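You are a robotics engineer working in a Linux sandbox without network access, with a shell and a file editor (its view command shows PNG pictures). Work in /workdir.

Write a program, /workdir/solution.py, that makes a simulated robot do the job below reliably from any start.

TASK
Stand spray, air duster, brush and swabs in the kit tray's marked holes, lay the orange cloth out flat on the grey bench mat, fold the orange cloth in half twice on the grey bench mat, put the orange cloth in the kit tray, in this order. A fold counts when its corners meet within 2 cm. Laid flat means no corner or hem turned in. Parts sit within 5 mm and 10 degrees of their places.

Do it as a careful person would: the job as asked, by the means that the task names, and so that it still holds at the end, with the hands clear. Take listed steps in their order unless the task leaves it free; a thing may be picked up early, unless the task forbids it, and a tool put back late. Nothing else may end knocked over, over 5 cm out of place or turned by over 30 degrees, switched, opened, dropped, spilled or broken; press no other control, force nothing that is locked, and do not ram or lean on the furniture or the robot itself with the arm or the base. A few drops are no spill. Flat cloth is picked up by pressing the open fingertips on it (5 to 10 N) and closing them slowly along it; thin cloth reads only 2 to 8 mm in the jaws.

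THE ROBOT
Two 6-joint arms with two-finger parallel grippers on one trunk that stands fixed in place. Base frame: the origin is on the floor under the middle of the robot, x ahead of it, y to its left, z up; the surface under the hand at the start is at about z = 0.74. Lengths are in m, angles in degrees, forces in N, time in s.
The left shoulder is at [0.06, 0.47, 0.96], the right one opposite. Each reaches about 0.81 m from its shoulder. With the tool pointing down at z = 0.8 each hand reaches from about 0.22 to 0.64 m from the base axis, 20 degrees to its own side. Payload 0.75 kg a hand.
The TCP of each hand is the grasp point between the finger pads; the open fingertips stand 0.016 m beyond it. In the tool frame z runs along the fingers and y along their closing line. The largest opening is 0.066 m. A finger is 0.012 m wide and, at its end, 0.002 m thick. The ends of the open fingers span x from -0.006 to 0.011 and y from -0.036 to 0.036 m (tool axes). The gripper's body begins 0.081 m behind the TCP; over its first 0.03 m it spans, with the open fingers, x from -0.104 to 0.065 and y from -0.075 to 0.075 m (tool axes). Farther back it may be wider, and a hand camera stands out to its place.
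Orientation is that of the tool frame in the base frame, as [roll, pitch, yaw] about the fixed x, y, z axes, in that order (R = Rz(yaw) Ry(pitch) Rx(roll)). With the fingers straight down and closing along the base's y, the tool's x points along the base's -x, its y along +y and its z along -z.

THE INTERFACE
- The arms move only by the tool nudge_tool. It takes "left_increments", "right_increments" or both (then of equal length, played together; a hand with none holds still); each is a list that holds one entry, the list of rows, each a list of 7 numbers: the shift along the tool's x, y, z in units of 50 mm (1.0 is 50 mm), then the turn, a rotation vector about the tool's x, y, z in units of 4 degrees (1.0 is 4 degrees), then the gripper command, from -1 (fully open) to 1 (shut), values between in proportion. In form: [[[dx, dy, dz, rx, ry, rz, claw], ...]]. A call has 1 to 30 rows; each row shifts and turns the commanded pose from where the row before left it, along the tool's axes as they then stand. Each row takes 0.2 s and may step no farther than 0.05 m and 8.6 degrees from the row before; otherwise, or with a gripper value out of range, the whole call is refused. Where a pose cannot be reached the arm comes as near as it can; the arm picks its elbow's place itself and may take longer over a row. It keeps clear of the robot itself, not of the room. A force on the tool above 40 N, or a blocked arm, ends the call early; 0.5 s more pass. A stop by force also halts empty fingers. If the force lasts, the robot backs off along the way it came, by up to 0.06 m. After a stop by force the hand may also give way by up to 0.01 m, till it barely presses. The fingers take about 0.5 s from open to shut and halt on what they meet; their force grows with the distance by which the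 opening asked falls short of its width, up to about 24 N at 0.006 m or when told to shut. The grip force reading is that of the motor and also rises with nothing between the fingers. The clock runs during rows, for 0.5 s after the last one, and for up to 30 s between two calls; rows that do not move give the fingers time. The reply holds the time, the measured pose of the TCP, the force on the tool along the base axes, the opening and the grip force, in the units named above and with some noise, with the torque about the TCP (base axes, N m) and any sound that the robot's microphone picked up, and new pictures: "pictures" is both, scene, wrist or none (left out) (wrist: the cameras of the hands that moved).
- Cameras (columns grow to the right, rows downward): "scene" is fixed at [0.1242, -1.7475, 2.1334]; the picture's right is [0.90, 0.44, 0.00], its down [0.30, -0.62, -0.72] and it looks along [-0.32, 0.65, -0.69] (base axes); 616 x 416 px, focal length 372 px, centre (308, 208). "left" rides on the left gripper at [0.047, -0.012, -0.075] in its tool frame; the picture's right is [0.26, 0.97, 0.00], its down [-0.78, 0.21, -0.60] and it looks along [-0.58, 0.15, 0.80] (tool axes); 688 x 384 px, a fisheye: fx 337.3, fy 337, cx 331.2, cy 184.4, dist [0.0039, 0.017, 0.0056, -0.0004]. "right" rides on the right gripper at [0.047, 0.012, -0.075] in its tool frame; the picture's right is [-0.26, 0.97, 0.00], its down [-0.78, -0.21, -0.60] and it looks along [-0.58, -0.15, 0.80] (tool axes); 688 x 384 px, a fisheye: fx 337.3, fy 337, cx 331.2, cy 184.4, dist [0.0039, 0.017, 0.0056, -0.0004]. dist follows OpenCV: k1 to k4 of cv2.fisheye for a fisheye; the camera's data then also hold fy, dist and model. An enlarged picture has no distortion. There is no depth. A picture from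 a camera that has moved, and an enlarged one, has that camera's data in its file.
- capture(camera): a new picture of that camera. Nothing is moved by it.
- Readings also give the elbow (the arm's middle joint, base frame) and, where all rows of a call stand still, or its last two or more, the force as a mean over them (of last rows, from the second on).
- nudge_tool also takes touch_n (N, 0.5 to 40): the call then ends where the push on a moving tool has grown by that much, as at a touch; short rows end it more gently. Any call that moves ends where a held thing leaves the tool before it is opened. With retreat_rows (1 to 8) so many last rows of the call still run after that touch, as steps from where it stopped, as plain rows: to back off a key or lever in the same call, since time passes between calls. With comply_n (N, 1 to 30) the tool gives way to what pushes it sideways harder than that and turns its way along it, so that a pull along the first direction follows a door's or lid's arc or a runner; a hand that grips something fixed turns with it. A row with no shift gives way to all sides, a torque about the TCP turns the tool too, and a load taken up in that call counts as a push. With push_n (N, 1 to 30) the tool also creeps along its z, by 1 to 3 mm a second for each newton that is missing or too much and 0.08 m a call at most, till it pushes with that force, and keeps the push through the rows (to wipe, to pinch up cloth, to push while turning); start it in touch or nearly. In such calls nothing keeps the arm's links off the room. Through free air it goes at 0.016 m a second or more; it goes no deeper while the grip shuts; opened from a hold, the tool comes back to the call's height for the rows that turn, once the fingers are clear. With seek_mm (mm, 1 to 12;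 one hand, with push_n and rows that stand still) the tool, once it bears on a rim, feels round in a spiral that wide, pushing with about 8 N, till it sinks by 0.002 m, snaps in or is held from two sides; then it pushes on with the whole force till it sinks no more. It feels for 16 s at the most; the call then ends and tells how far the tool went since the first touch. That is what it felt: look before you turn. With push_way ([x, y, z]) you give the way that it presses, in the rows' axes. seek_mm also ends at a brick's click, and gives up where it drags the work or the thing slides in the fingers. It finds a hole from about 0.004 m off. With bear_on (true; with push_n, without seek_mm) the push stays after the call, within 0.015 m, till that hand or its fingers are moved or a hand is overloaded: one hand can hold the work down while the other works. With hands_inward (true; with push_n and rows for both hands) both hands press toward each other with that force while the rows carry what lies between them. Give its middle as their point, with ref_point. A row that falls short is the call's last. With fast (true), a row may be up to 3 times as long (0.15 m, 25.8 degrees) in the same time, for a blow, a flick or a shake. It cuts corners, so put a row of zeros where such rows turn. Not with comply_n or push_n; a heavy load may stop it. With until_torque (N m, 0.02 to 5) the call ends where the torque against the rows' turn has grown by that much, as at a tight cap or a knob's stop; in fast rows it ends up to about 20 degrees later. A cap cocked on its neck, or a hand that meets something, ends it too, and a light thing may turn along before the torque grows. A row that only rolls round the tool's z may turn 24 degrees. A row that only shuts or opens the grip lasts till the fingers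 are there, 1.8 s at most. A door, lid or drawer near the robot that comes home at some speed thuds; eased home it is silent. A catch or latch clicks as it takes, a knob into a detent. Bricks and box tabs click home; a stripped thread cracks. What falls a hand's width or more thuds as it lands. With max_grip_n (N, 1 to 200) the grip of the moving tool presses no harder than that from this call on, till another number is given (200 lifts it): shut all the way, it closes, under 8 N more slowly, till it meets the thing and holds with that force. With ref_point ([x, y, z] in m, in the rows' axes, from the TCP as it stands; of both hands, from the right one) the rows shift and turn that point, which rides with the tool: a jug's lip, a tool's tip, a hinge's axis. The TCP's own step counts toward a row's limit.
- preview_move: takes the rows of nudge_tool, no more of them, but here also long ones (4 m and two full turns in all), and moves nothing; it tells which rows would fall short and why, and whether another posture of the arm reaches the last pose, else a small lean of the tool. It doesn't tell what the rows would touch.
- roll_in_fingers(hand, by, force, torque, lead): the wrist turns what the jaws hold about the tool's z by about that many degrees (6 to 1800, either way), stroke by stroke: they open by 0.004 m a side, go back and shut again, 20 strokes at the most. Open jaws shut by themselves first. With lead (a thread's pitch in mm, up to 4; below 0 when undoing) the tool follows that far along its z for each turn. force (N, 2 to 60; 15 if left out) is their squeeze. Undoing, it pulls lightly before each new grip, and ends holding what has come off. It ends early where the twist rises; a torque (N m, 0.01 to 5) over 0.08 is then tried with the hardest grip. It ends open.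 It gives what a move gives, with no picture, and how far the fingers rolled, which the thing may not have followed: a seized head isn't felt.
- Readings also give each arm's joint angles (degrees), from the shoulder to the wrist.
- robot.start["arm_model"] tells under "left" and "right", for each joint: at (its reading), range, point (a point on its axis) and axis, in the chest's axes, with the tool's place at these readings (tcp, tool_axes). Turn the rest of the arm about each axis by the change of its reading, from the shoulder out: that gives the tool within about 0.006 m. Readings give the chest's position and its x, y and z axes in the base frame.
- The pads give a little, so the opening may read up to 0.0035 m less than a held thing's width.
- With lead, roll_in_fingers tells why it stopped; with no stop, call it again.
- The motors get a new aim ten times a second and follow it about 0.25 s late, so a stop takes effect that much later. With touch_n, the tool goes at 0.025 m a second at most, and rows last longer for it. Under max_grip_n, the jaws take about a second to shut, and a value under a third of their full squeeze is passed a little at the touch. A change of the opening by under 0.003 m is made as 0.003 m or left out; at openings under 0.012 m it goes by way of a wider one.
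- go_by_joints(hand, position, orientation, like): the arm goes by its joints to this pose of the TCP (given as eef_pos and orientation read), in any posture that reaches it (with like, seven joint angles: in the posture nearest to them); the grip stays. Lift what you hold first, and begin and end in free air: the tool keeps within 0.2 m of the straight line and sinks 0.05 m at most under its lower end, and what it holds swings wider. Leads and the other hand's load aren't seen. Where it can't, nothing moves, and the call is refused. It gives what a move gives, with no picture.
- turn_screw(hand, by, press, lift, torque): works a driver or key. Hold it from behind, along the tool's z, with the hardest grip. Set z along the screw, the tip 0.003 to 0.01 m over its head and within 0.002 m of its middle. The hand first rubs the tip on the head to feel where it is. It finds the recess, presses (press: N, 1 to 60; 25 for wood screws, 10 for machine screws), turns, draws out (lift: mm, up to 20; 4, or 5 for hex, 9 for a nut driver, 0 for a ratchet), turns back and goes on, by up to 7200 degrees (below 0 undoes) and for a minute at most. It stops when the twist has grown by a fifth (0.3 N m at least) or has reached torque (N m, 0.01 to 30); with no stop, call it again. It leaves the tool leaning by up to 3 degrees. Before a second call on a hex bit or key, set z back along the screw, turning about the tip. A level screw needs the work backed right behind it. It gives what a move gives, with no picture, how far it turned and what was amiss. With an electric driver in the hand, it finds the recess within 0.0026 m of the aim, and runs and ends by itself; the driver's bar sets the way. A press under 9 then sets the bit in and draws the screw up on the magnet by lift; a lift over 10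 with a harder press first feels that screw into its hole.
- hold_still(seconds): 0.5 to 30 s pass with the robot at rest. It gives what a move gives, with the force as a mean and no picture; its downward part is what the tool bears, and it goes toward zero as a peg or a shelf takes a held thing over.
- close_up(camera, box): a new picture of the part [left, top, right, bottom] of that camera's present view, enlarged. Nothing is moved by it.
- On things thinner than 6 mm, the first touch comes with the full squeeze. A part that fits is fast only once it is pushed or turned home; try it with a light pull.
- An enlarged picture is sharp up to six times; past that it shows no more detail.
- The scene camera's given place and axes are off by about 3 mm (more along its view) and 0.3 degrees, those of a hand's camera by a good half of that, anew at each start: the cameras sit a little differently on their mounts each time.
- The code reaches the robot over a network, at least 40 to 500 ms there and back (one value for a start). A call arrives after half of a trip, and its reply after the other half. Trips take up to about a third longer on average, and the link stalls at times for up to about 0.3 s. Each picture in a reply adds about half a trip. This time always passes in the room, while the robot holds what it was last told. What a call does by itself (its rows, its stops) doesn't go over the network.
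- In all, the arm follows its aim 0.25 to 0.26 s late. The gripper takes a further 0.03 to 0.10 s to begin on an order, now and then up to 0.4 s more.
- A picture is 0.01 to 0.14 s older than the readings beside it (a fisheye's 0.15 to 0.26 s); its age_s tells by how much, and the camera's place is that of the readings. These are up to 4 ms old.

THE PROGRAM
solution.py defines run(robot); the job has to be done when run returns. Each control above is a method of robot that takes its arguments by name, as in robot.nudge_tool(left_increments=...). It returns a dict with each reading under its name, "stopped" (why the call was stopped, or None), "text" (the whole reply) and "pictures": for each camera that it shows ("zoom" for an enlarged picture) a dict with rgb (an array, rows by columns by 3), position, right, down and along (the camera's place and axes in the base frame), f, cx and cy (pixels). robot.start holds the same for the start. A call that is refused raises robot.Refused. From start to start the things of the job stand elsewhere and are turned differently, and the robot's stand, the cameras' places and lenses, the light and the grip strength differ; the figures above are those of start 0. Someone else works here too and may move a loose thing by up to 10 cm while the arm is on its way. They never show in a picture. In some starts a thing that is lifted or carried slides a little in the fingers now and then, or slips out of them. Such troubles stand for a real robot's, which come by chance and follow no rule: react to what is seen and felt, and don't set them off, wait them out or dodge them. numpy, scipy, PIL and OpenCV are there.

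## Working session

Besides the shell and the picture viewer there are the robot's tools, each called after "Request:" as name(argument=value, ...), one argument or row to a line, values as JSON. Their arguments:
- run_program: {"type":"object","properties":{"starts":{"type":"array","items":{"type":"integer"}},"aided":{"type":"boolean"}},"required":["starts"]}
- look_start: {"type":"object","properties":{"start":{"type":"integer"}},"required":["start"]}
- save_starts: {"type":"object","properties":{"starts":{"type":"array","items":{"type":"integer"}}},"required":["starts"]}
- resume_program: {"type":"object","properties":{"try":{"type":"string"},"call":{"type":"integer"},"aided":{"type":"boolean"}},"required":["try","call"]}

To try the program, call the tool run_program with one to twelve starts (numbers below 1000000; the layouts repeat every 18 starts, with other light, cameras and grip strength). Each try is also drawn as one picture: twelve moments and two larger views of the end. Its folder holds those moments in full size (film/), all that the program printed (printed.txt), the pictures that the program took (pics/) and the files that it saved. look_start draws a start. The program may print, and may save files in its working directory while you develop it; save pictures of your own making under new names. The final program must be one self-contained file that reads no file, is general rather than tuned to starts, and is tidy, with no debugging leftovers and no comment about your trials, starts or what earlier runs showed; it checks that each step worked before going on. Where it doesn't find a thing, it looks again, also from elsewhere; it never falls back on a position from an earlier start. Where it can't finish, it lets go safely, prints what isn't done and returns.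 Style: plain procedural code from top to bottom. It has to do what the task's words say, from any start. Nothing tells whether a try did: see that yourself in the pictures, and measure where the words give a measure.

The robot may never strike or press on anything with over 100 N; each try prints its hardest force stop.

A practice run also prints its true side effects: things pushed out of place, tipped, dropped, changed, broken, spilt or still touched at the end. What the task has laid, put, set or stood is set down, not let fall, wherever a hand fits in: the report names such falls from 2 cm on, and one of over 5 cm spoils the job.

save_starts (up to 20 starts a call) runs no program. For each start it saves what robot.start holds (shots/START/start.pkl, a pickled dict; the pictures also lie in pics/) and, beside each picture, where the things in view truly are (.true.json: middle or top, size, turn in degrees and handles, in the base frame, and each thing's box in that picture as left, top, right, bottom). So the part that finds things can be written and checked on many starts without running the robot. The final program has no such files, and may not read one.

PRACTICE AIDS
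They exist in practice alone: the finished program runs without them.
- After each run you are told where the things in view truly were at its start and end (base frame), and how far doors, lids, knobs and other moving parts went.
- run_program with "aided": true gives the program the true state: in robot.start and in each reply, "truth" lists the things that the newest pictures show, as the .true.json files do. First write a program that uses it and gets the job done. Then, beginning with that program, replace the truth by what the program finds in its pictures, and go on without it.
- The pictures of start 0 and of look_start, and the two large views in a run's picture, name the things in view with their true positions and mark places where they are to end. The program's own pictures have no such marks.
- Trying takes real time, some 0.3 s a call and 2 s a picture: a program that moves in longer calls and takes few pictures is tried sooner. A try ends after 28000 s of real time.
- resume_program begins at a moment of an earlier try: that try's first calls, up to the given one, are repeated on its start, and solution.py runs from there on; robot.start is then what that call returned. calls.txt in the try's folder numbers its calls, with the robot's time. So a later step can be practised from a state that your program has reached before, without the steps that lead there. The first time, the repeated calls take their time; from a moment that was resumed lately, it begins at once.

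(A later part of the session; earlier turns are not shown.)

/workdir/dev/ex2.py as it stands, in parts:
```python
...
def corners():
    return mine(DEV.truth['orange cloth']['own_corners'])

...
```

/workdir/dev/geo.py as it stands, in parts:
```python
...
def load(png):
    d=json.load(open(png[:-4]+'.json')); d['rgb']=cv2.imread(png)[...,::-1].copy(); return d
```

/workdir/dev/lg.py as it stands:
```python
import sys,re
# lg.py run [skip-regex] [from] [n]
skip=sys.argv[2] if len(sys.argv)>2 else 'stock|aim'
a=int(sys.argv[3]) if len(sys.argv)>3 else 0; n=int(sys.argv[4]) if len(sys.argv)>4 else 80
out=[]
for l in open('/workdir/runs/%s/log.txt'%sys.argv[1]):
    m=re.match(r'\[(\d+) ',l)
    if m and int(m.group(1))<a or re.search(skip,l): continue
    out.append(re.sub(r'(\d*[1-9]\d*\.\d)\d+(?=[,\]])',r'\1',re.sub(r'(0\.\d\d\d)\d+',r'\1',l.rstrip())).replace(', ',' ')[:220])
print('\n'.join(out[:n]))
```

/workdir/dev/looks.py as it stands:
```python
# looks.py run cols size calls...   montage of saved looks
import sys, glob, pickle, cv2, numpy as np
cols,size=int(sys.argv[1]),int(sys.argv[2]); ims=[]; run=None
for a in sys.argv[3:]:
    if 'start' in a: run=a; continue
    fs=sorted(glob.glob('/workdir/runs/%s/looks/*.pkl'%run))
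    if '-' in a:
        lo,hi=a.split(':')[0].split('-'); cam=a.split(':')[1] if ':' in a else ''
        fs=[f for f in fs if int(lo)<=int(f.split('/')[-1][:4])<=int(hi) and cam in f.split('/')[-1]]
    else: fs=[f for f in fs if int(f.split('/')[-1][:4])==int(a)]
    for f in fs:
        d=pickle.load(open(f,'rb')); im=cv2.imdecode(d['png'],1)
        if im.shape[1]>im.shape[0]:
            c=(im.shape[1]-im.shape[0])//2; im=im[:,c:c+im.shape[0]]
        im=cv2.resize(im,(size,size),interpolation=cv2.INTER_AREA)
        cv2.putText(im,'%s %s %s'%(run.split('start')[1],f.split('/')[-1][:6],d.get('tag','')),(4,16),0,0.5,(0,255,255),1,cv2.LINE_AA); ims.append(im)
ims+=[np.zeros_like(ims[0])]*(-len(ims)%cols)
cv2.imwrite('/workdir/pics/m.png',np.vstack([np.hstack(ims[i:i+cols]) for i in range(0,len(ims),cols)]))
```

```bash
cd /workdir; python3 dev/lg.py 038_start4 'down|carried|hang|pinched' 0 80; python3 dev/shp.py 5 v 038_start4 > /dev/null
```

```text
[5 214] SEEN cover 0.37 mid [480 -38] sides [10 276 194 263] diag [279 268] bends [75 85 50 48] dent 31 bulge 44 turn 21
[5 214]   TRUE 0.38 top 0.805 sides [105 160 283 208] diag [262 184] [[351 6 767] [436 -56 743] [529 -186 748] [538 97 745]]
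[5 214] hems [(np.float64(0.294) [[0.532 -0.185] [0.538 0.095]]) (np.float64(0.274) [[0.367 0.032] [0.532 -0.185]]) (np.float64(0.187) [[0.538 0.095] [0.367 0.032]])] 0.241 (array([[ 0.532 -0.184],
       [ 0.537  0.094]]) np.float64(1.530624162400784) np.True_ np.float64(0.116) [(array([0.525 0.068 0.74  ]) np.int64(-105)) (array([ 0.520 -0.136  0.74  ]) np.int64(105))])
[11 223] STOP stopped in row 3 (left hand): the held thing left the tool; the commanded pose is now the measured one
[26 251] TEXT right hand out of reach approached as far as the arm can: row 4 (row 4: joint 2 at its end (1 is at the shoulder); short by 0.006 m and 0.0 degrees)
[32 262] SEEN cover 0.78 mid [451 32] sides [285 300 305 256] diag [402 407] bends [77 79 74 91] dent 36 bulge 7 turn 0
[32 262]   TRUE 0.78 top 0.773 sides [249 261 301 308] diag [409 378] [[294 149 746] [342 -96 743] [602 -121 743] [601 180 743]]
[32 262] hems [(np.float64(0.35) [[0.6 0.179] [0.296 0.149]]) (np.float64(0.319) [[0.316 -0.106] [0.599 -0.122]]) (np.float64(0.308) [[0.296 0.149] [0.316 -0.106]])] 0.292 (array([[0.599 0.178],
       [0.296  0.148]]) np.float64(87.75746057754151) np.False_ np.float64(0.126) [(array([0.581 0.150 0.74  ]) np.int64(0)) (array([0.326  0.140 0.74  ]) np.int64(90))])
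[48 304] SEEN cover 0.93 mid [452 22] sides [304 314 283 278] diag [408 425] bends [79 77 78 78] dent 9 bulge 25 turn 1
[48 304]   TRUE 0.92 top 0.765 sides [285 317 261 286] diag [402 411] [[318 -115 743] [603 -129 744] [584 187 743] [322 171 743]]
[48 304] hems [(np.float64(0.371) [[0.6 -0.131] [0.583 0.185]]) (np.float64(0.348) [[0.296 -0.105] [0.6 -0.131]]) (np.float64(0.339) [[0.583 0.185] [0.302 0.172]])] 0.320 (array([[ 0.600 -0.130],
       [ 0.583   0.184]]) np.float64(-6.739926520917663) np.True_ np.float64(0.121) [(array([0.559  0.164 0.74  ]) np.int64(-120)) (array([ 0.590 -0.100  0.74  ]) np.int64(-15))])
[63 342] SEEN cover 0.94 mid [429 16] sides [287 306 297 311] diag [439 409] bends [70 76 84 81] dent 11 bulge 16 turn -1
[63 342]   TRUE 0.93 top 0.759 sides [283 311 298 316] diag [443 411] [[277 -135 746] [560 -139 745] [597 170 746] [300 180 743]]
[63 342] hems [(np.float64(0.359) [[0.3 0.177] [0.278 -0.134]]) (np.float64(0.353) [[0.559 -0.139] [0.597 0.168]]) (np.float64(0.352) [[0.597 0.168] [0.3 0.177]])] 0.329 (array([[ 0.300  0.176],
       [ 0.277 -0.133]]) np.float64(4.407593463739147) np.False_ np.float64(0.126) [(array([0.318 0.152 0.74  ]) np.int64(-60)) (array([ 0.297 -0.113  0.74  ]) np.int64(45))])
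[87 384] SEEN cover 0.93 mid [444 17] sides [311 311 281 307] diag [442 413] bends [70 76 76 88] dent 13 bulge 13 turn 2
[87 384]   TRUE 0.92 top 0.76 sides [312 314 259 313] diag [446 399] [[275 -138 747] [587 -131 747] [585 183 744] [325 170 743]]
[87 384] hems [(np.float64(0.366) [[0.586 -0.131] [0.583 0.182]]) (np.float64(0.362) [[0.276 -0.136] [0.586 -0.131]]) (np.float64(0.353) [[0.302 0.169] [0.276 -0.136]])] 0.318 (array([[ 0.302  0.169],
       [ 0.276  -0.136]]) np.float64(6.438076843373125) np.False_ np.float64(0.130) [(array([0.330 0.147 0.74  ]) np.int64(-45)) (array([ 0.3    -0.120  0.74  ]) np.int64(60))])
[93 392] STOP stopped in row 6 (left hand): the held thing left the tool; the commanded pose is now the measured one
[97 399] STOP stopped in row 18 (left hand): the held thing left the tool; the commanded pose is now the measured one
[113 426] SEEN cover 0.34 mid [507 -63] sides [350 123 350 3] diag [351 350] bends [123 12 80 123] dent 37 bulge 56 turn 24
[113 426]   TRUE 0.35 top 0.789 sides [274 172 139 245] diag [343 55] [[288 -104 749] [562 -121 743] [595 48 743] [531 -75 743]]
[113 426] hems [(np.float64(0.306) [[0.293 -0.101] [0.572 -0.129]]) (np.float64(0.283) [[0.293 -0.101] [0.604 -0.105]]) (np.float64(0.195) [[0.375 -0.117] [0.572 -0.129]])] 0.244 (array([[ 0.293 -0.100],
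       [ 0.572 -0.129]]) np.float64(-79.78020760048284) np.False_ np.float64(0.104) [(array([ 0.329 -0.082  0.74  ]) np.int64(-60)) (array([ 0.542 -0.121  0.74  ]) np.int64(90))])
[121 436] STOP stopped in row 3 (right hand): the held thing left the tool; the commanded pose is now the measured one
[144 484] SEEN cover 0.94 mid [454 15] sides [310 298 299 254] diag [394 426] bends [57 78 70 23] dent 4 bulge 19 turn -3
[144 484]   TRUE 0.93 top 0.766 sides [229 296 297 290] diag [410 374] [[316 142 743] [317 -87 753] [607 -147 743] [606 150 744]]
[144 484] hems [(np.float64(0.349) [[0.605 -0.148] [0.603 0.151]]) (np.float64(0.342) [[0.301 -0.101] [0.605 -0.148]]) (np.float64(0.197) [[0.605 -0.148] [0.605 0.05]])] 0.296 (array([[ 0.605  -0.148],
       [ 0.602  0.150]]) np.float64(-1.4550701222453029) np.True_ np.float64(0.112) [(array([0.588 0.122 0.74  ]) np.int64(15)) (array([ 0.595  -0.120  0.74  ]) np.int64(-15))])
[154 495] STOP stopped in row 2 (left hand): the held thing left the tool; the commanded pose is now the measured one
[173 529] SEEN cover 0.89 mid [439 18] sides [283 304 284 299] diag [425 403] bends [39 78 73 71] dent 14 bulge 17 turn 3
[173 529]   TRUE 0.89 top 0.767 sides [305 275 305 286] diag [405 424] [[306 168 743] [312 -138 743] [587 -125 743] [593 180 745]]
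[173 529] hems [(np.float64(0.355) [[0.585 -0.126] [0.592 0.178]]) (np.float64(0.332) [[0.592 0.178] [0.308 0.167]]) (np.float64(0.328) [[0.308 0.167] [0.314 -0.142]])] 0.301 (array([[ 0.584 -0.125],
       [ 0.592  0.177]]) np.float64(-0.600) np.True_ np.float64(0.125) [(array([0.566 0.161 0.74  ]) np.int64(-105)) (array([ 0.568 -0.095  0.74  ]) np.int64(-15))])
[182 548] STOP stopped in row 5 (left hand): the held thing left the tool; the commanded pose is now the measured one
[212 596] SEEN cover 0.90 mid [446 6] sides [293 281 291 317] diag [437 398] bends [85 63 72 81] dent 17 bulge 16 turn -1
[212 596]   TRUE 0.89 top 0.771 sides [317 289 275 300] diag [392 441] [[314 162 743] [301 -154 743] [588 -119 743] [614 155 743]]
[212 596] hems [(np.float64(0.372) [[0.316 0.161] [0.302 -0.154]]) (np.float64(0.344) [[0.611 0.154] [0.316 0.161]]) (np.float64(0.335) [[0.302 -0.154] [0.595 -0.121]])] 0.339 (array([[ 0.316   0.161],
       [ 0.302 -0.154]]) np.float64(2.866447668262026) np.False_ np.float64(0.127) [(array([0.338  0.141 0.74  ]) np.int64(-60)) (array([ 0.324 -0.132  0.74  ]) np.int64(45))])
[220 612] STOP stopped in row 4 (right hand): the held thing left the tool; the commanded pose is now the measured one
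[243 649] SEEN cover 0.90 mid [453 27] sides [275 313 307 299] diag [407 436] bends [156 73 80 73] dent 15 bulge 16 turn -1
[243 649]   TRUE 0.89 top 0.778 sides [303 272 316 308] diag [439 408] [[286 180 743] [315 -123 756] [586 -140 743] [594 176 746]]
[243 649] hems [(np.float64(0.368) [[0.585 -0.139] [0.593 0.175]]) (np.float64(0.36) [[0.593 0.175] [0.287 0.179]]) (np.float64(0.32) [[0.287 0.179] [0.312 -0.12]])] 0.317 (array([[ 0.585 -0.139],
       [ 0.593  0.174]]) np.float64(1.5706636731937635) np.True_ np.float64(0.144) [(array([0.567 0.156 0.74  ]) np.int64(-105)) (array([ 0.559 -0.127  0.74  ]) np.int64(90))])
[252 667] STOP stopped in row 4 (left hand): the held thing left the tool; the commanded pose is now the measured one
[276 699] TEXT right hand out of reach approached as far as the arm can: row 4 (row 4: joint 2 at its end (1 is at the shoulder); short by 0.006 m and 0.0 degrees)
[282 710] SEEN cover 0.93 mid [452 32] sides [290 306 298 313] diag [430 424] bends [80 80 78 73] dent 18 bulge 10 turn -0
[282 710]   TRUE 0.93 top 0.768 sides [317 292 306 302] diag [426 435] [[316 191 743] [310 -126 743] [602 -124 743] [618 182 744]]
[282 710] hems [(np.float64(0.366) [[0.316 0.189] [0.311 -0.124]]) (np.float64(0.358) [[0.601 -0.124] [0.615 0.179]]) (np.float64(0.353) [[0.615 0.179] [0.316 0.189]])] 0.334 (array([[ 0.316  0.189],
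       [ 0.310 -0.123]]) np.float64(1.1943727991261426) np.False_ np.float64(0.123) [(array([0.336 0.165 0.74  ]) np.int64(-45)) (array([ 0.330 -0.101  0.74  ]) np.int64(45))])
[289 725] STOP stopped in row 4 (right hand): the held thing left the tool; the commanded pose is now the measured one
[298 734] STOP stopped in row 3 (right hand): the held thing left the tool; the commanded pose is now the measured one
[310 759] SEEN cover 0.91 mid [452 37] sides [273 314 309 300] diag [415 431] bends [117 80 80 79] dent 13 bulge 18 turn 1
[310 759]   TRUE 0.91 top 0.767 sides [303 272 316 313] diag [433 417] [[280 180 744] [315 -122 745] [587 -126 743] [593 190 744]]
[310 759] hems [(np.float64(0.369) [[0.586 -0.126] [0.591 0.189]]) (np.float64(0.367) [[0.591 0.189] [0.282 0.179]]) (np.float64(0.328) [[0.282 0.179] [0.313 -0.119]])] 0.317 (array([[ 0.585 -0.125],
       [ 0.590  0.188]]) np.float64(2.692556896519079) np.True_ np.float64(0.134) [(array([0.572 0.162 0.74  ]) np.int64(-135)) (array([ 0.559 -0.111  0.74  ]) np.int64(90))])
[318 772] STOP stopped in row 6 (left hand): the held thing left the tool; the commanded pose is now the measured one
[336 798] TEXT right hand out of reach approached as far as the arm can: row 2 (row 2: joint 2 at its end (1 is at the shoulder); short by 0.006 m and 0.0 degrees)
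[342 808] SEEN cover 0.89 mid [450 35] sides [261 311 261 302] diag [390 415] bends [78 72 70 74] dent 14 bulge 32 turn 2
[342 808]   TRUE 0.89 top 0.766 sides [305 259 315 261] diag [419 390] [[311 188 744] [340 -116 743] [599 -116 743] [572 198 743]]
[342 808] hems [(np.float64(0.36) [[0.597 -0.115] [0.571 0.197]]) (np.float64(0.337) [[0.312 0.187] [0.336 -0.114]]) (np.float64(0.306) [[0.571 0.197] [0.312 0.187]])] 0.310 (array([[ 0.597 -0.115],
       [ 0.570  0.196]]) np.float64(-5.9178067718189595) np.True_ np.float64(0.120) [(array([0.556 0.166 0.74  ]) np.int64(-105)) (array([ 0.583 -0.089  0.74  ]) np.int64(-15))])
[357 846] SEEN cover 0.89 mid [435 11] sides [271 295 289 314] diag [430 396] bends [84 66 60 83] dent 12 bulge 14 turn 0
[357 846]   TRUE 0.87 top 0.769 sides [316 273 294 294] diag [398 434] [[304 167 744] [297 -149 743] [569 -131 743] [598 162 743]]
[357 846] hems [(np.float64(0.369) [[0.306 0.167] [0.298 -0.148]]) (np.float64(0.328) [[0.597 0.161] [0.306 0.167]]) (np.float64(0.311) [[0.298 -0.148] [0.57 -0.129]])] 0.337 (array([[ 0.306  0.166],
       [ 0.297 -0.147]]) np.float64(1.4283323799503478) np.False_ np.float64(0.126) [(array([0.326 0.144 0.74  ]) np.int64(-60)) (array([ 0.319 -0.125  0.74  ]) np.int64(45))])
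[364 862] STOP stopped in row 4 (right hand): the held thing left the tool; the commanded pose is now the measured one
[373 871] STOP stopped in row 3 (right hand): the held thing left the tool; the commanded pose is now the measured one
[390 904] SEEN cover 0.87 mid [452 22] sides [269 309 303 299] diag [404 430] bends [103 72 67 70] dent 22 bulge 20 turn -3
[390 904]   TRUE 0.87 top 0.766 sides [305 260 313 307] diag [433 403] [[284 175 745] [314 -129 743] [573 -148 743] [590 165 743]]
[390 904] FAILED the orange cloth could not be laid out flat
```

View /workdir/pics/m.png

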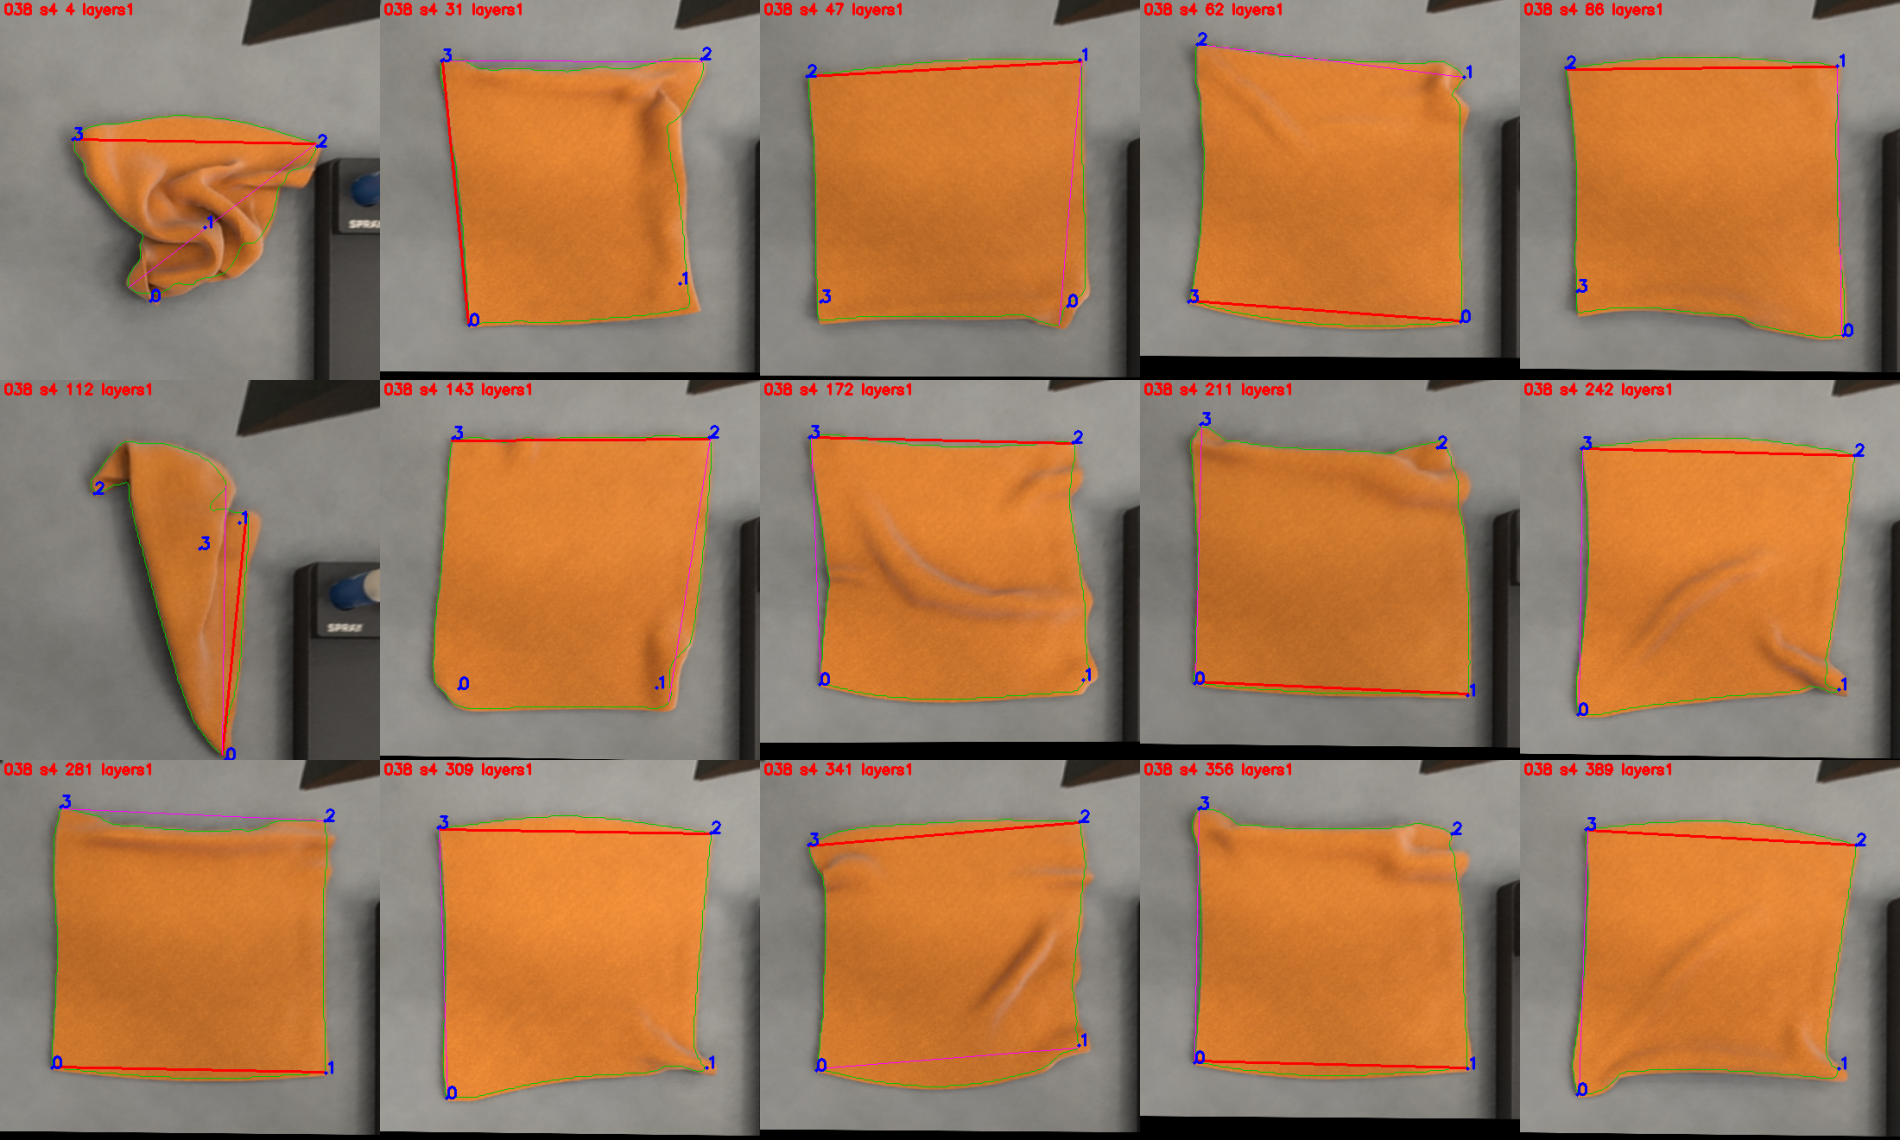

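```bash
cd /workdir
python3 - <<'EOF'
import json,glob
for s in range(18):
    T={}
    for f in glob.glob('/workdir/shots/%d/**/*.true.json'%s,recursive=True):
        d=json.load(open(f))
        for t in (d if isinstance(d,list) else d.get('things',d)):
            T[t['name']+('_top' if 'top' in t and t['name']=='kit tray' else '')]=t
    print(s,[(n[:5],T[n]['centre'][:2]) for n in ('screen spray bottle','air duster can','keyboard brush','swab tube','kit tray') if n in T])
EOF
cat dev/e9.py | head -60
```

```text
0 [('scree', [0.547, 0.112]), ('air d', [0.482, 0.249]), ('keybo', [0.28, 0.198]), ('swab ', [0.412, 0.275]), ('kit t', [0.355, -0.29])]
1 [('scree', [0.314, 0.157]), ('air d', [0.245, 0.18]), ('keybo', [0.448, 0.263]), ('swab ', [0.531, 0.11]), ('kit t', [0.355, -0.29])]
2 [('scree', [0.261, 0.141]), ('air d', [0.38, 0.087]), ('keybo', [0.254, 0.094]), ('swab ', [0.447, 0.199]), ('kit t', [0.355, -0.34])]
3 [('scree', [0.25, 0.086]), ('air d', [0.247, 0.177]), ('keybo', [0.245, 0.243]), ('swab ', [0.631, 0.269]), ('kit t', [0.405, -0.29])]
4 [('scree', [0.259, 0.098]), ('air d', [0.602, 0.207]), ('keybo', [0.29, 0.163]), ('swab ', [0.378, 0.142]), ('kit t', [0.355, -0.29])]
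5 [('scree', [0.263, 0.243]), ('air d', [0.406, 0.273]), ('keybo', [0.341, 0.184]), ('swab ', [0.375, 0.339]), ('kit t', [0.355, -0.24])]
6 [('scree', [0.33, 0.199]), ('air d', [0.64, 0.088]), ('keybo', [0.441, 0.181]), ('swab ', [0.494, 0.214]), ('kit t', [0.405, -0.29])]
7 [('scree', [0.363, 0.187]), ('air d', [0.335, 0.271]), ('keybo', [0.296, 0.125]), ('swab ', [0.485, 0.272]), ('kit t', [0.455, -0.29])]
8 [('scree', [0.246, 0.083]), ('air d', [0.408, 0.184]), ('keybo', [0.332, 0.132]), ('swab ', [0.271, 0.254]), ('kit t', [0.355, -0.34])]
9 [('scree', [0.466, 0.182]), ('air d', [0.426, 0.121]), ('keybo', [0.298, 0.14]), ('swab ', [0.715, 0.263]), ('kit t', [0.455, -0.29])]
10 [('scree', [0.268, 0.224]), ('air d', [0.538, 0.24]), ('keybo', [0.233, 0.14]), ('swab ', [0.422, 0.248]), ('kit t', [0.355, -0.29])]
11 [('scree', [0.29, 0.302]), ('air d', [0.367, 0.264]), ('keybo', [0.23, 0.274]), ('swab ', [0.468, 0.357]), ('kit t', [0.355, -0.19])]
12 [('scree', [0.428, 0.122]), ('air d', [0.564, 0.149]), ('keybo', [0.396, 0.191]), ('swab ', [0.319, 0.071]), ('kit t', [0.405, -0.39])]
13 [('scree', [0.257, 0.283]), ('air d', [0.619, 0.26]), ('keybo', [0.357, 0.263]), ('swab ', [0.227, 0.191]), ('kit t', [0.355, -0.29])]
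14 [('scree', [0.51, 0.263]), ('air d', [0.292, 0.101]), ('keybo', [0.217, 0.145]), ('swab ', [0.383, 0.123]), ('kit t', [0.355, -0.29])]
15 [('scree', [0.586, 0.384]), ('air d', [0.646, 0.276]), ('keybo', [0.421, 0.257]), ('swab ', [0.287, 0.373]), ('kit t', [0.405, -0.19])]
16 [('scree', [0.397, 0.301]), ('air d', [0.396, 0.239]), ('keybo', [0.376, 0.172]), ('swab ', [0.233, 0.231]), ('kit t', [0.355, -0.24])]
17 [('scree', [0.244, 0.197]), ('air d', [0.328, 0.112]), ('keybo', [0.269, 0.278]), ('swab ', [0.521, 0.216]), ('kit t', [0.355, -0.29])]
def trial(hand, point, yaw, width, push, mode, rows=10, pitch=0):
    tag = '%s w%d f%d r%d' % (mode, width * 1000, push, rows)
    R = tool(yaw, pitch); point = at_height(point, TABLE)
    world.jaws[hand] = width
    g = tip_pose(point + 0.008 * UP, R)
    move({hand: [(g[0] + 0.04 * UP, R), g]}, 0.025)
    settle({hand: g}, 0.002, 2)
    def note(what):
        log(tag, what, ((tip(hand) - point) * 1000).round(1), (tool_angles(hand, pose(hand)[1]) - [yaw, pitch, 0]).round(1), force(hand), opening(hand), 'cmd', ((world.command[hand][0] - reading(hand)[0]) * 1000).round(1))
    note('before')
    if mode == 'push':
        press2([hand], push, [width] * 6); note('pressed')
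        for k in range(3):
            if not press2([hand], push, [*np.linspace(opening(hand), 0, rows + 1)[1:], 0]): break
        note('closed')
    else:
        p, A = world.command[hand]
        send({hand: [(p - UP * (0.005 + push * 0.001) * s, A, width) for s in (0.33, 0.66, 1, 1)]}); note('pressed')
        world.jaws[hand] = width
        for k in range(3):
            if not set_jaws({hand: 0.0}, rows=rows, rest=1): break
        note('closed')
    DEV.tag = tag; look(hand, NEAR)
    rise2({hand: (tip_pose(point + 0.035 * UP, R)[0], R)}); note('lifted')
    DEV.tag = tag; look(hand, NEAR)
    move({hand: [tip_pose(point + 0.006 * UP, R)]}, 0.015)
    if opening(hand) > 0.0015:
        unpinch([hand], width + 0.005, 5)
    else:
        move({hand: [tip_pose(point + 0.06 * UP, R)]})
    DEV.tag = tag; look(hand, NEAR)

def run(robot):
    resumed(robot)
    t0 = time.time()
    move({'left': [mirrored('left', 0.3, 0.33, 1.05, 0, 0, 0)]})
    if DEV.start == 28:
        trial('right', (0.33, 0.0), 45, 0.036, 7, 'push')
        trial('right', (0.40, -0.02), 45, 0.025, 7, 'push')
        trial('right', (0.30, -0.04), 90, 0.036, 10, 'plain')
        trial('right', (0.33, 0.04), 90, 0.036, 20, 'plain', rows=5)
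    else:
        trial('right', (0.33, 0.0), 45, 0.05, 5, 'push')
        trial('right', (0.40, -0.02), 45, 0.03, 10, 'push')
        trial('right', (0.30, -0.04), 90, 0.036, 5, 'plain')
        trial('right', (0.33, 0.04), 0, 0.036, 14, 'plain', pitch=20)
    log('wall', t0, time.time())
```

```bash
cd /workdir; grep -ln "pull" dev/e*.py; grep -n -A28 "def pull" dev/e*.py | head -80; python3 dev/lg.py 028_start4 xxx 0 60
```

```text
dev/e7.py
dev/ex2.py
[6 260] round1 cloth [[0.282 0.145 0.743] [0.252 -0.041 0.753] [0.497 -0.038 0.743] [0.594 0.119 0.743]] 0.58 0.781
[6 260] pair [(array([0.566 0.114 0.74 ]) np.int64(-90) 20) (array([0.31  0.124 0.74 ]) np.int64(-75) -20)] 92.237
[11 277] pinch left 0.045 [-0.9 1.5 4.1 np.float64(11.9)] [-2.4 -3.5 4.0 12.7 0.007] lifted 0.006
[11 277] pinch right 0.045 [0.8 1.6 2.4 np.float64(8.3)] [5.4 3.6 2.9 5.5 0.003] lifted 0.003
[11 277] round 0.212 -0.000 0.107 False
[14 285] hang cloth [[0.589 -0.083 1.0] [0.616 -0.143 0.786] [0.617 0.154 0.76] [0.595 0.146 1.0]] 0.13 1.054
[21 297] round2 cloth [[0.284 -0.09 0.743] [0.545 -0.131 0.743] [0.6 0.156 0.746] [0.291 0.155 0.744]] 0.89 0.769
[21 297] sides [0.245 0.264 0.292 0.309] diagonals [0.401 0.381] 0.89 0.769
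[26 304] pull [(array([ 5.7 -2.2 -0.1]) array([-10.1   4.8   8. ])) (array([-4.2 -6.3 -1.3]) array([4.7 5.1 5.1]))]
[27 306] pull [(array([13.  -2.8  0.1]) array([-10.4   3.1   8.1])) (array([-15.3 -16.2  -1.7]) array([5.7 6.1 4.4]))]
[29 307] pulled cloth [[0.268 -0.109 0.743] [0.545 -0.131 0.743] [0.611 0.154 0.745] [0.299 0.165 0.743]] 0.93 0.762
[29 307] sides [0.275 0.277 0.292 0.312] diagonals [0.432 0.384] 0.93 0.762
[35 314] pull [(array([-4.9  6.7 -0.2]) array([ 3.8 -6.2  4.6])) (array([ 0.8 -0.1 -0.3]) array([-7.9 -1.5  4.1]))]
[36 316] pull [(array([-13.5  19.    0.1]) array([ 4.5 -6.6  3.8])) (array([10.  -8.8  0. ]) array([-8.1 -1.7  4.9]))]
[38 317] pulled cloth [[0.266 -0.109 0.745] [0.545 -0.133 0.743] [0.602 0.152 0.745] [0.294 0.195 0.743]] 0.96 0.759
[38 317] sides [0.305 0.28 0.290 0.311] diagonals [0.426 0.412] 0.96 0.759
[42 320] smooth cloth [[0.266 -0.109 0.745] [0.545 -0.133 0.743] [0.602 0.152 0.745] [0.294 0.195 0.743]] 0.96 0.759
[42 320] sides [0.305 0.28 0.290 0.311] diagonals [0.426 0.412] 0.96 0.759
```

```bash
cd /workdir; python3 dev/lg.py 038_start4 'SEEN|TRUE|hems|^ ' 0 70; python3 dev/looks.py 5 380 038_start4 0-200:scene
```

```text
[10 223] down [('left' array([-0.615  3.329   5.2]) np.float64(10.9)) ('right' array([-0.513 -1.6  1.1]) np.float64(8.1))]
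[11 223] STOP stopped in row 3 (left hand): the held thing left the tool; the commanded pose is now the measured one
[13 233] pinched [0.004 0.004]
[15 239] carried [0.004 0.004] ([[222 137 763] [299 -74 815] [262 -127 1039] [257 184 1062]] 0.12 1.063)
[16 239] hang cloth [[0.236 0.137 0.761] [0.301 -0.069 0.816] [0.262 -0.127 1.0] [0.258 0.184 1.0]] 0.12 1.063
[17 244] carried [0.004 0.004] ([[291 148 746] [342 -96 743] [594 -122 760] [598 179 764]] 0.75 0.778)
[26 251] TEXT right hand out of reach approached as far as the arm can: row 4 (row 4: joint 2 at its end (1 is at the shoulder); short by 0.006 m and 0.0 degrees)
[35 269] down [('left' array([-3.0  0.381  3.8]) np.float64(9.4)) ('right' array([-0.135 -0.552  2.843 ]) np.float64(8.3))]
[37 278] pinched [0.005 0.004]
[39 286] carried [0.003 0.003] ([[668 -98 1022] [691 -156 791] [681 160 773] [661 168 1016]] 0.13 1.059)
[40 286] hang cloth [[0.667 -0.099 1.0] [0.672 -0.155 0.79] [0.674 0.159 0.772] [0.661 0.168 1.0]] 0.11 1.059
[41 292] carried [0.003 0.003] ([[319 -107 742] [610 -130 744] [590 186 743] [326 170 742]] 0.92 0.766)
[51 312] down [('left' array([-2.7  1.1  3.1]) np.float64(9.9)) ('right' array([ 0.151 -1.3  3.1]) np.float64(8.8))]
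[53 320] pinched [0.004 0.006]
[55 326] carried [0.004 0.005] ([[205 -128 777] [255 -102 1015] [277 171 1043] [229 173 777]] 0.16 1.055)
[56 326] hang cloth [[0.211 -0.13 0.777] [0.255 -0.102 1.0] [0.277 0.171 1.0] [0.228 0.173 0.777]] 0.16 1.055
[57 331] carried [0.004 0.005] ([[276 -136 746] [562 -114 744] [594 171 750] [299 179 743]] 0.89 0.763)
[67 349] down [('left' array([-1.9  2.8  3.6]) np.float64(7.9)) ('right' array([-2.0 -3.1  1.0]) np.float64(10.1))]
[69 353] pinched [0.0 0.004]
[72 356] down [('left' array([-3.5  2.8  3.5]) np.float64(10.5))]
[74 362] pinched [0.004]
[76 368] carried [0.003 0.004] ([[635 -114 1022] [664 -138 798] [650 173 779] [652 165 1010]] 0.15 1.058)
[77 368] hang cloth [[0.635 -0.114 1.0] [0.662 -0.138 0.798] [0.65 0.174 0.779] [0.652 0.165 1.0]] 0.14 1.058
[78 374] carried [0.003 0.004] ([[288 -123 756] [593 -131 747] [586 185 744] [322 174 743]] 0.85 0.76)
[92 392] down [('left' array([-1.4 -2.0  5.6]) np.float64(7.6)) ('right' array([-3.2 -4.9  1.0]) np.float64(9.4))]
[93 392] STOP stopped in row 6 (left hand): the held thing left the tool; the commanded pose is now the measured one
[95 398] pinched [0.002 0.004]
[97 399] STOP stopped in row 18 (left hand): the held thing left the tool; the commanded pose is now the measured one
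[98 406] carried [0.0 0.004] ([[651 -121 1045] [762 -64 819] [595 48 744] [655 -106 790]] 0.15 1.071)
[99 406] hang cloth [[0.651 -0.121 1.0] [0.748 -0.064 0.815] [0.595 0.048 0.744] [0.652 -0.101 0.789]] 0.15 1.071
[100 412] carried [0.0 0.003] ([[309 -125 755] [562 -121 743] [595 48 743] [531 -75 743]] 0.34 0.789)
[120 436] down [('left' array([3.0 1.1 5.4]) np.float64(8.6)) ('right' array([ 0.462 -0.557  1.7]) np.float64(8.0))]
[121 436] STOP stopped in row 3 (right hand): the held thing left the tool; the commanded pose is now the measured one
[123 448] pinched [0.0 0.004]
[130 454] down [('left' array([ 0.943 -1.9  4.3]) np.float64(13.1))]
[132 458] pinched [0.003]
[134 466] carried [0.002 0.004] ([[641 137 1026] [655 -73 1060] [669 -140 802] [668 145 764]] 0.12 1.078)
[135 466] hang cloth [[0.64 0.139 1.0] [0.655 -0.073 1.0] [0.662 -0.146 0.804] [0.649 0.144 0.765]] 0.11 1.078
[136 472] carried [0.002 0.004] ([[328 137 743] [318 -78 749] [607 -147 743] [606 150 744]] 0.9 0.766)
[153 495] down [('left' array([-0.114 -1.642   4.3]) np.float64(10.2)) ('right' array([ 1.0 -1.3  3.3]) np.float64(8.5))]
[154 495] STOP stopped in row 2 (left hand): the held thing left the tool; the commanded pose is now the measured one
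[156 504] pinched [0.005 0.005]
[158 510] carried [0.004 0.005] ([[259 171 775] [230 -121 794] [261 -86 1037] [263 157 1026]] 0.16 1.063)
[159 510] hang cloth [[0.254 0.17 0.774] [0.243 -0.123 0.795] [0.261 -0.086 1.0] [0.263 0.157 1.0]] 0.15 1.063
[160 516] carried [0.004 0.005] ([[306 168 743] [312 -138 743] [590 -89 756] [594 155 743]] 0.84 0.777)
[180 541] down [('left' array([-0.010  0.244  4.3]) np.float64(9.0)) ('right' array([1.161  1.0 3.1]) np.float64(11.4))]
[182 548] STOP stopped in row 5 (left hand): the held thing left the tool; the commanded pose is now the measured one
[183 551] pinched [0.0 0.004]
[190 558] down [('left' array([3.11   0.134 3.7]) np.float64(14.3))]
[192 567] pinched [0.004]
[194 572] carried [0.004 0.004] ([[258 161 775] [220 -145 797] [261 -104 1020] [265 168 1034]] 0.13 1.062)
[195 572] hang cloth [[0.261 0.159 0.775] [0.234 -0.148 0.797] [0.261 -0.104 1.0] [0.265 0.168 1.0]] 0.13 1.062
[196 577] carried [0.004 0.004] ([[312 161 743] [300 -154 743] [591 -98 743] [593 166 747]] 0.85 0.778)
[218 605] down [('left' array([1.5 0.793 3.5]) np.float64(9.7)) ('right' array([0.875 0.481 2.4]) np.float64(10.7))]
[220 612] STOP stopped in row 4 (right hand): the held thing left the tool; the commanded pose is now the measured one
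[221 614] pinched [0.005 0.0]
[227 620] down [('right' array([1.1 1.0 2.4]) np.float64(12.1))]
[229 625] pinched [0.003]
[231 632] carried [0.005 0.003] ([[642 173 1022] [658 -118 1026] [699 -132 813] [689 174 788]] 0.13 1.071)
[232 632] hang cloth [[0.642 0.173 1.0] [0.658 -0.118 1.0] [0.695 -0.132 0.813] [0.682 0.175 0.788]] 0.13 1.071
[233 637] carried [0.005 0.003] ([[291 177 750] [313 -123 743] [588 -140 743] [593 176 746]] 0.87 0.769)
[250 660] down [('left' array([ 2.2 -0.886  3.6]) np.float64(11.5)) ('right' array([-0.105  -0.76    0.984]) np.float64(12.9))]
[252 667] STOP stopped in row 4 (left hand): the held thing left the tool; the commanded pose is now the measured one
[253 670] pinched [0.0 0.005]
[259 676] down [('left' array([1.7 0.391 3.8]) np.float64(9.5))]
[261 680] pinched [0.004]
[263 686] carried [0.004 0.005] ([[248 190 776] [254 -127 777] [262 -126 1037] [265 192 1037]] 0.12 1.063)
[264 686] hang cloth [[0.256 0.191 0.776] [0.262 -0.126 0.777] [0.262 -0.126 1.0] [0.265 0.192 1.0]] 0.12 1.063
[265 691] carried [0.004 0.005] ([[315 191 743] [310 -126 743] [588 -127 750] [596 190 750]] 0.9 0.778)
[276 699] TEXT right hand out of reach approached as far as the arm can: row 4 (row 4: joint 2 at its end (1 is at the shoulder); short by 0.006 m and 0.0 degrees)
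```

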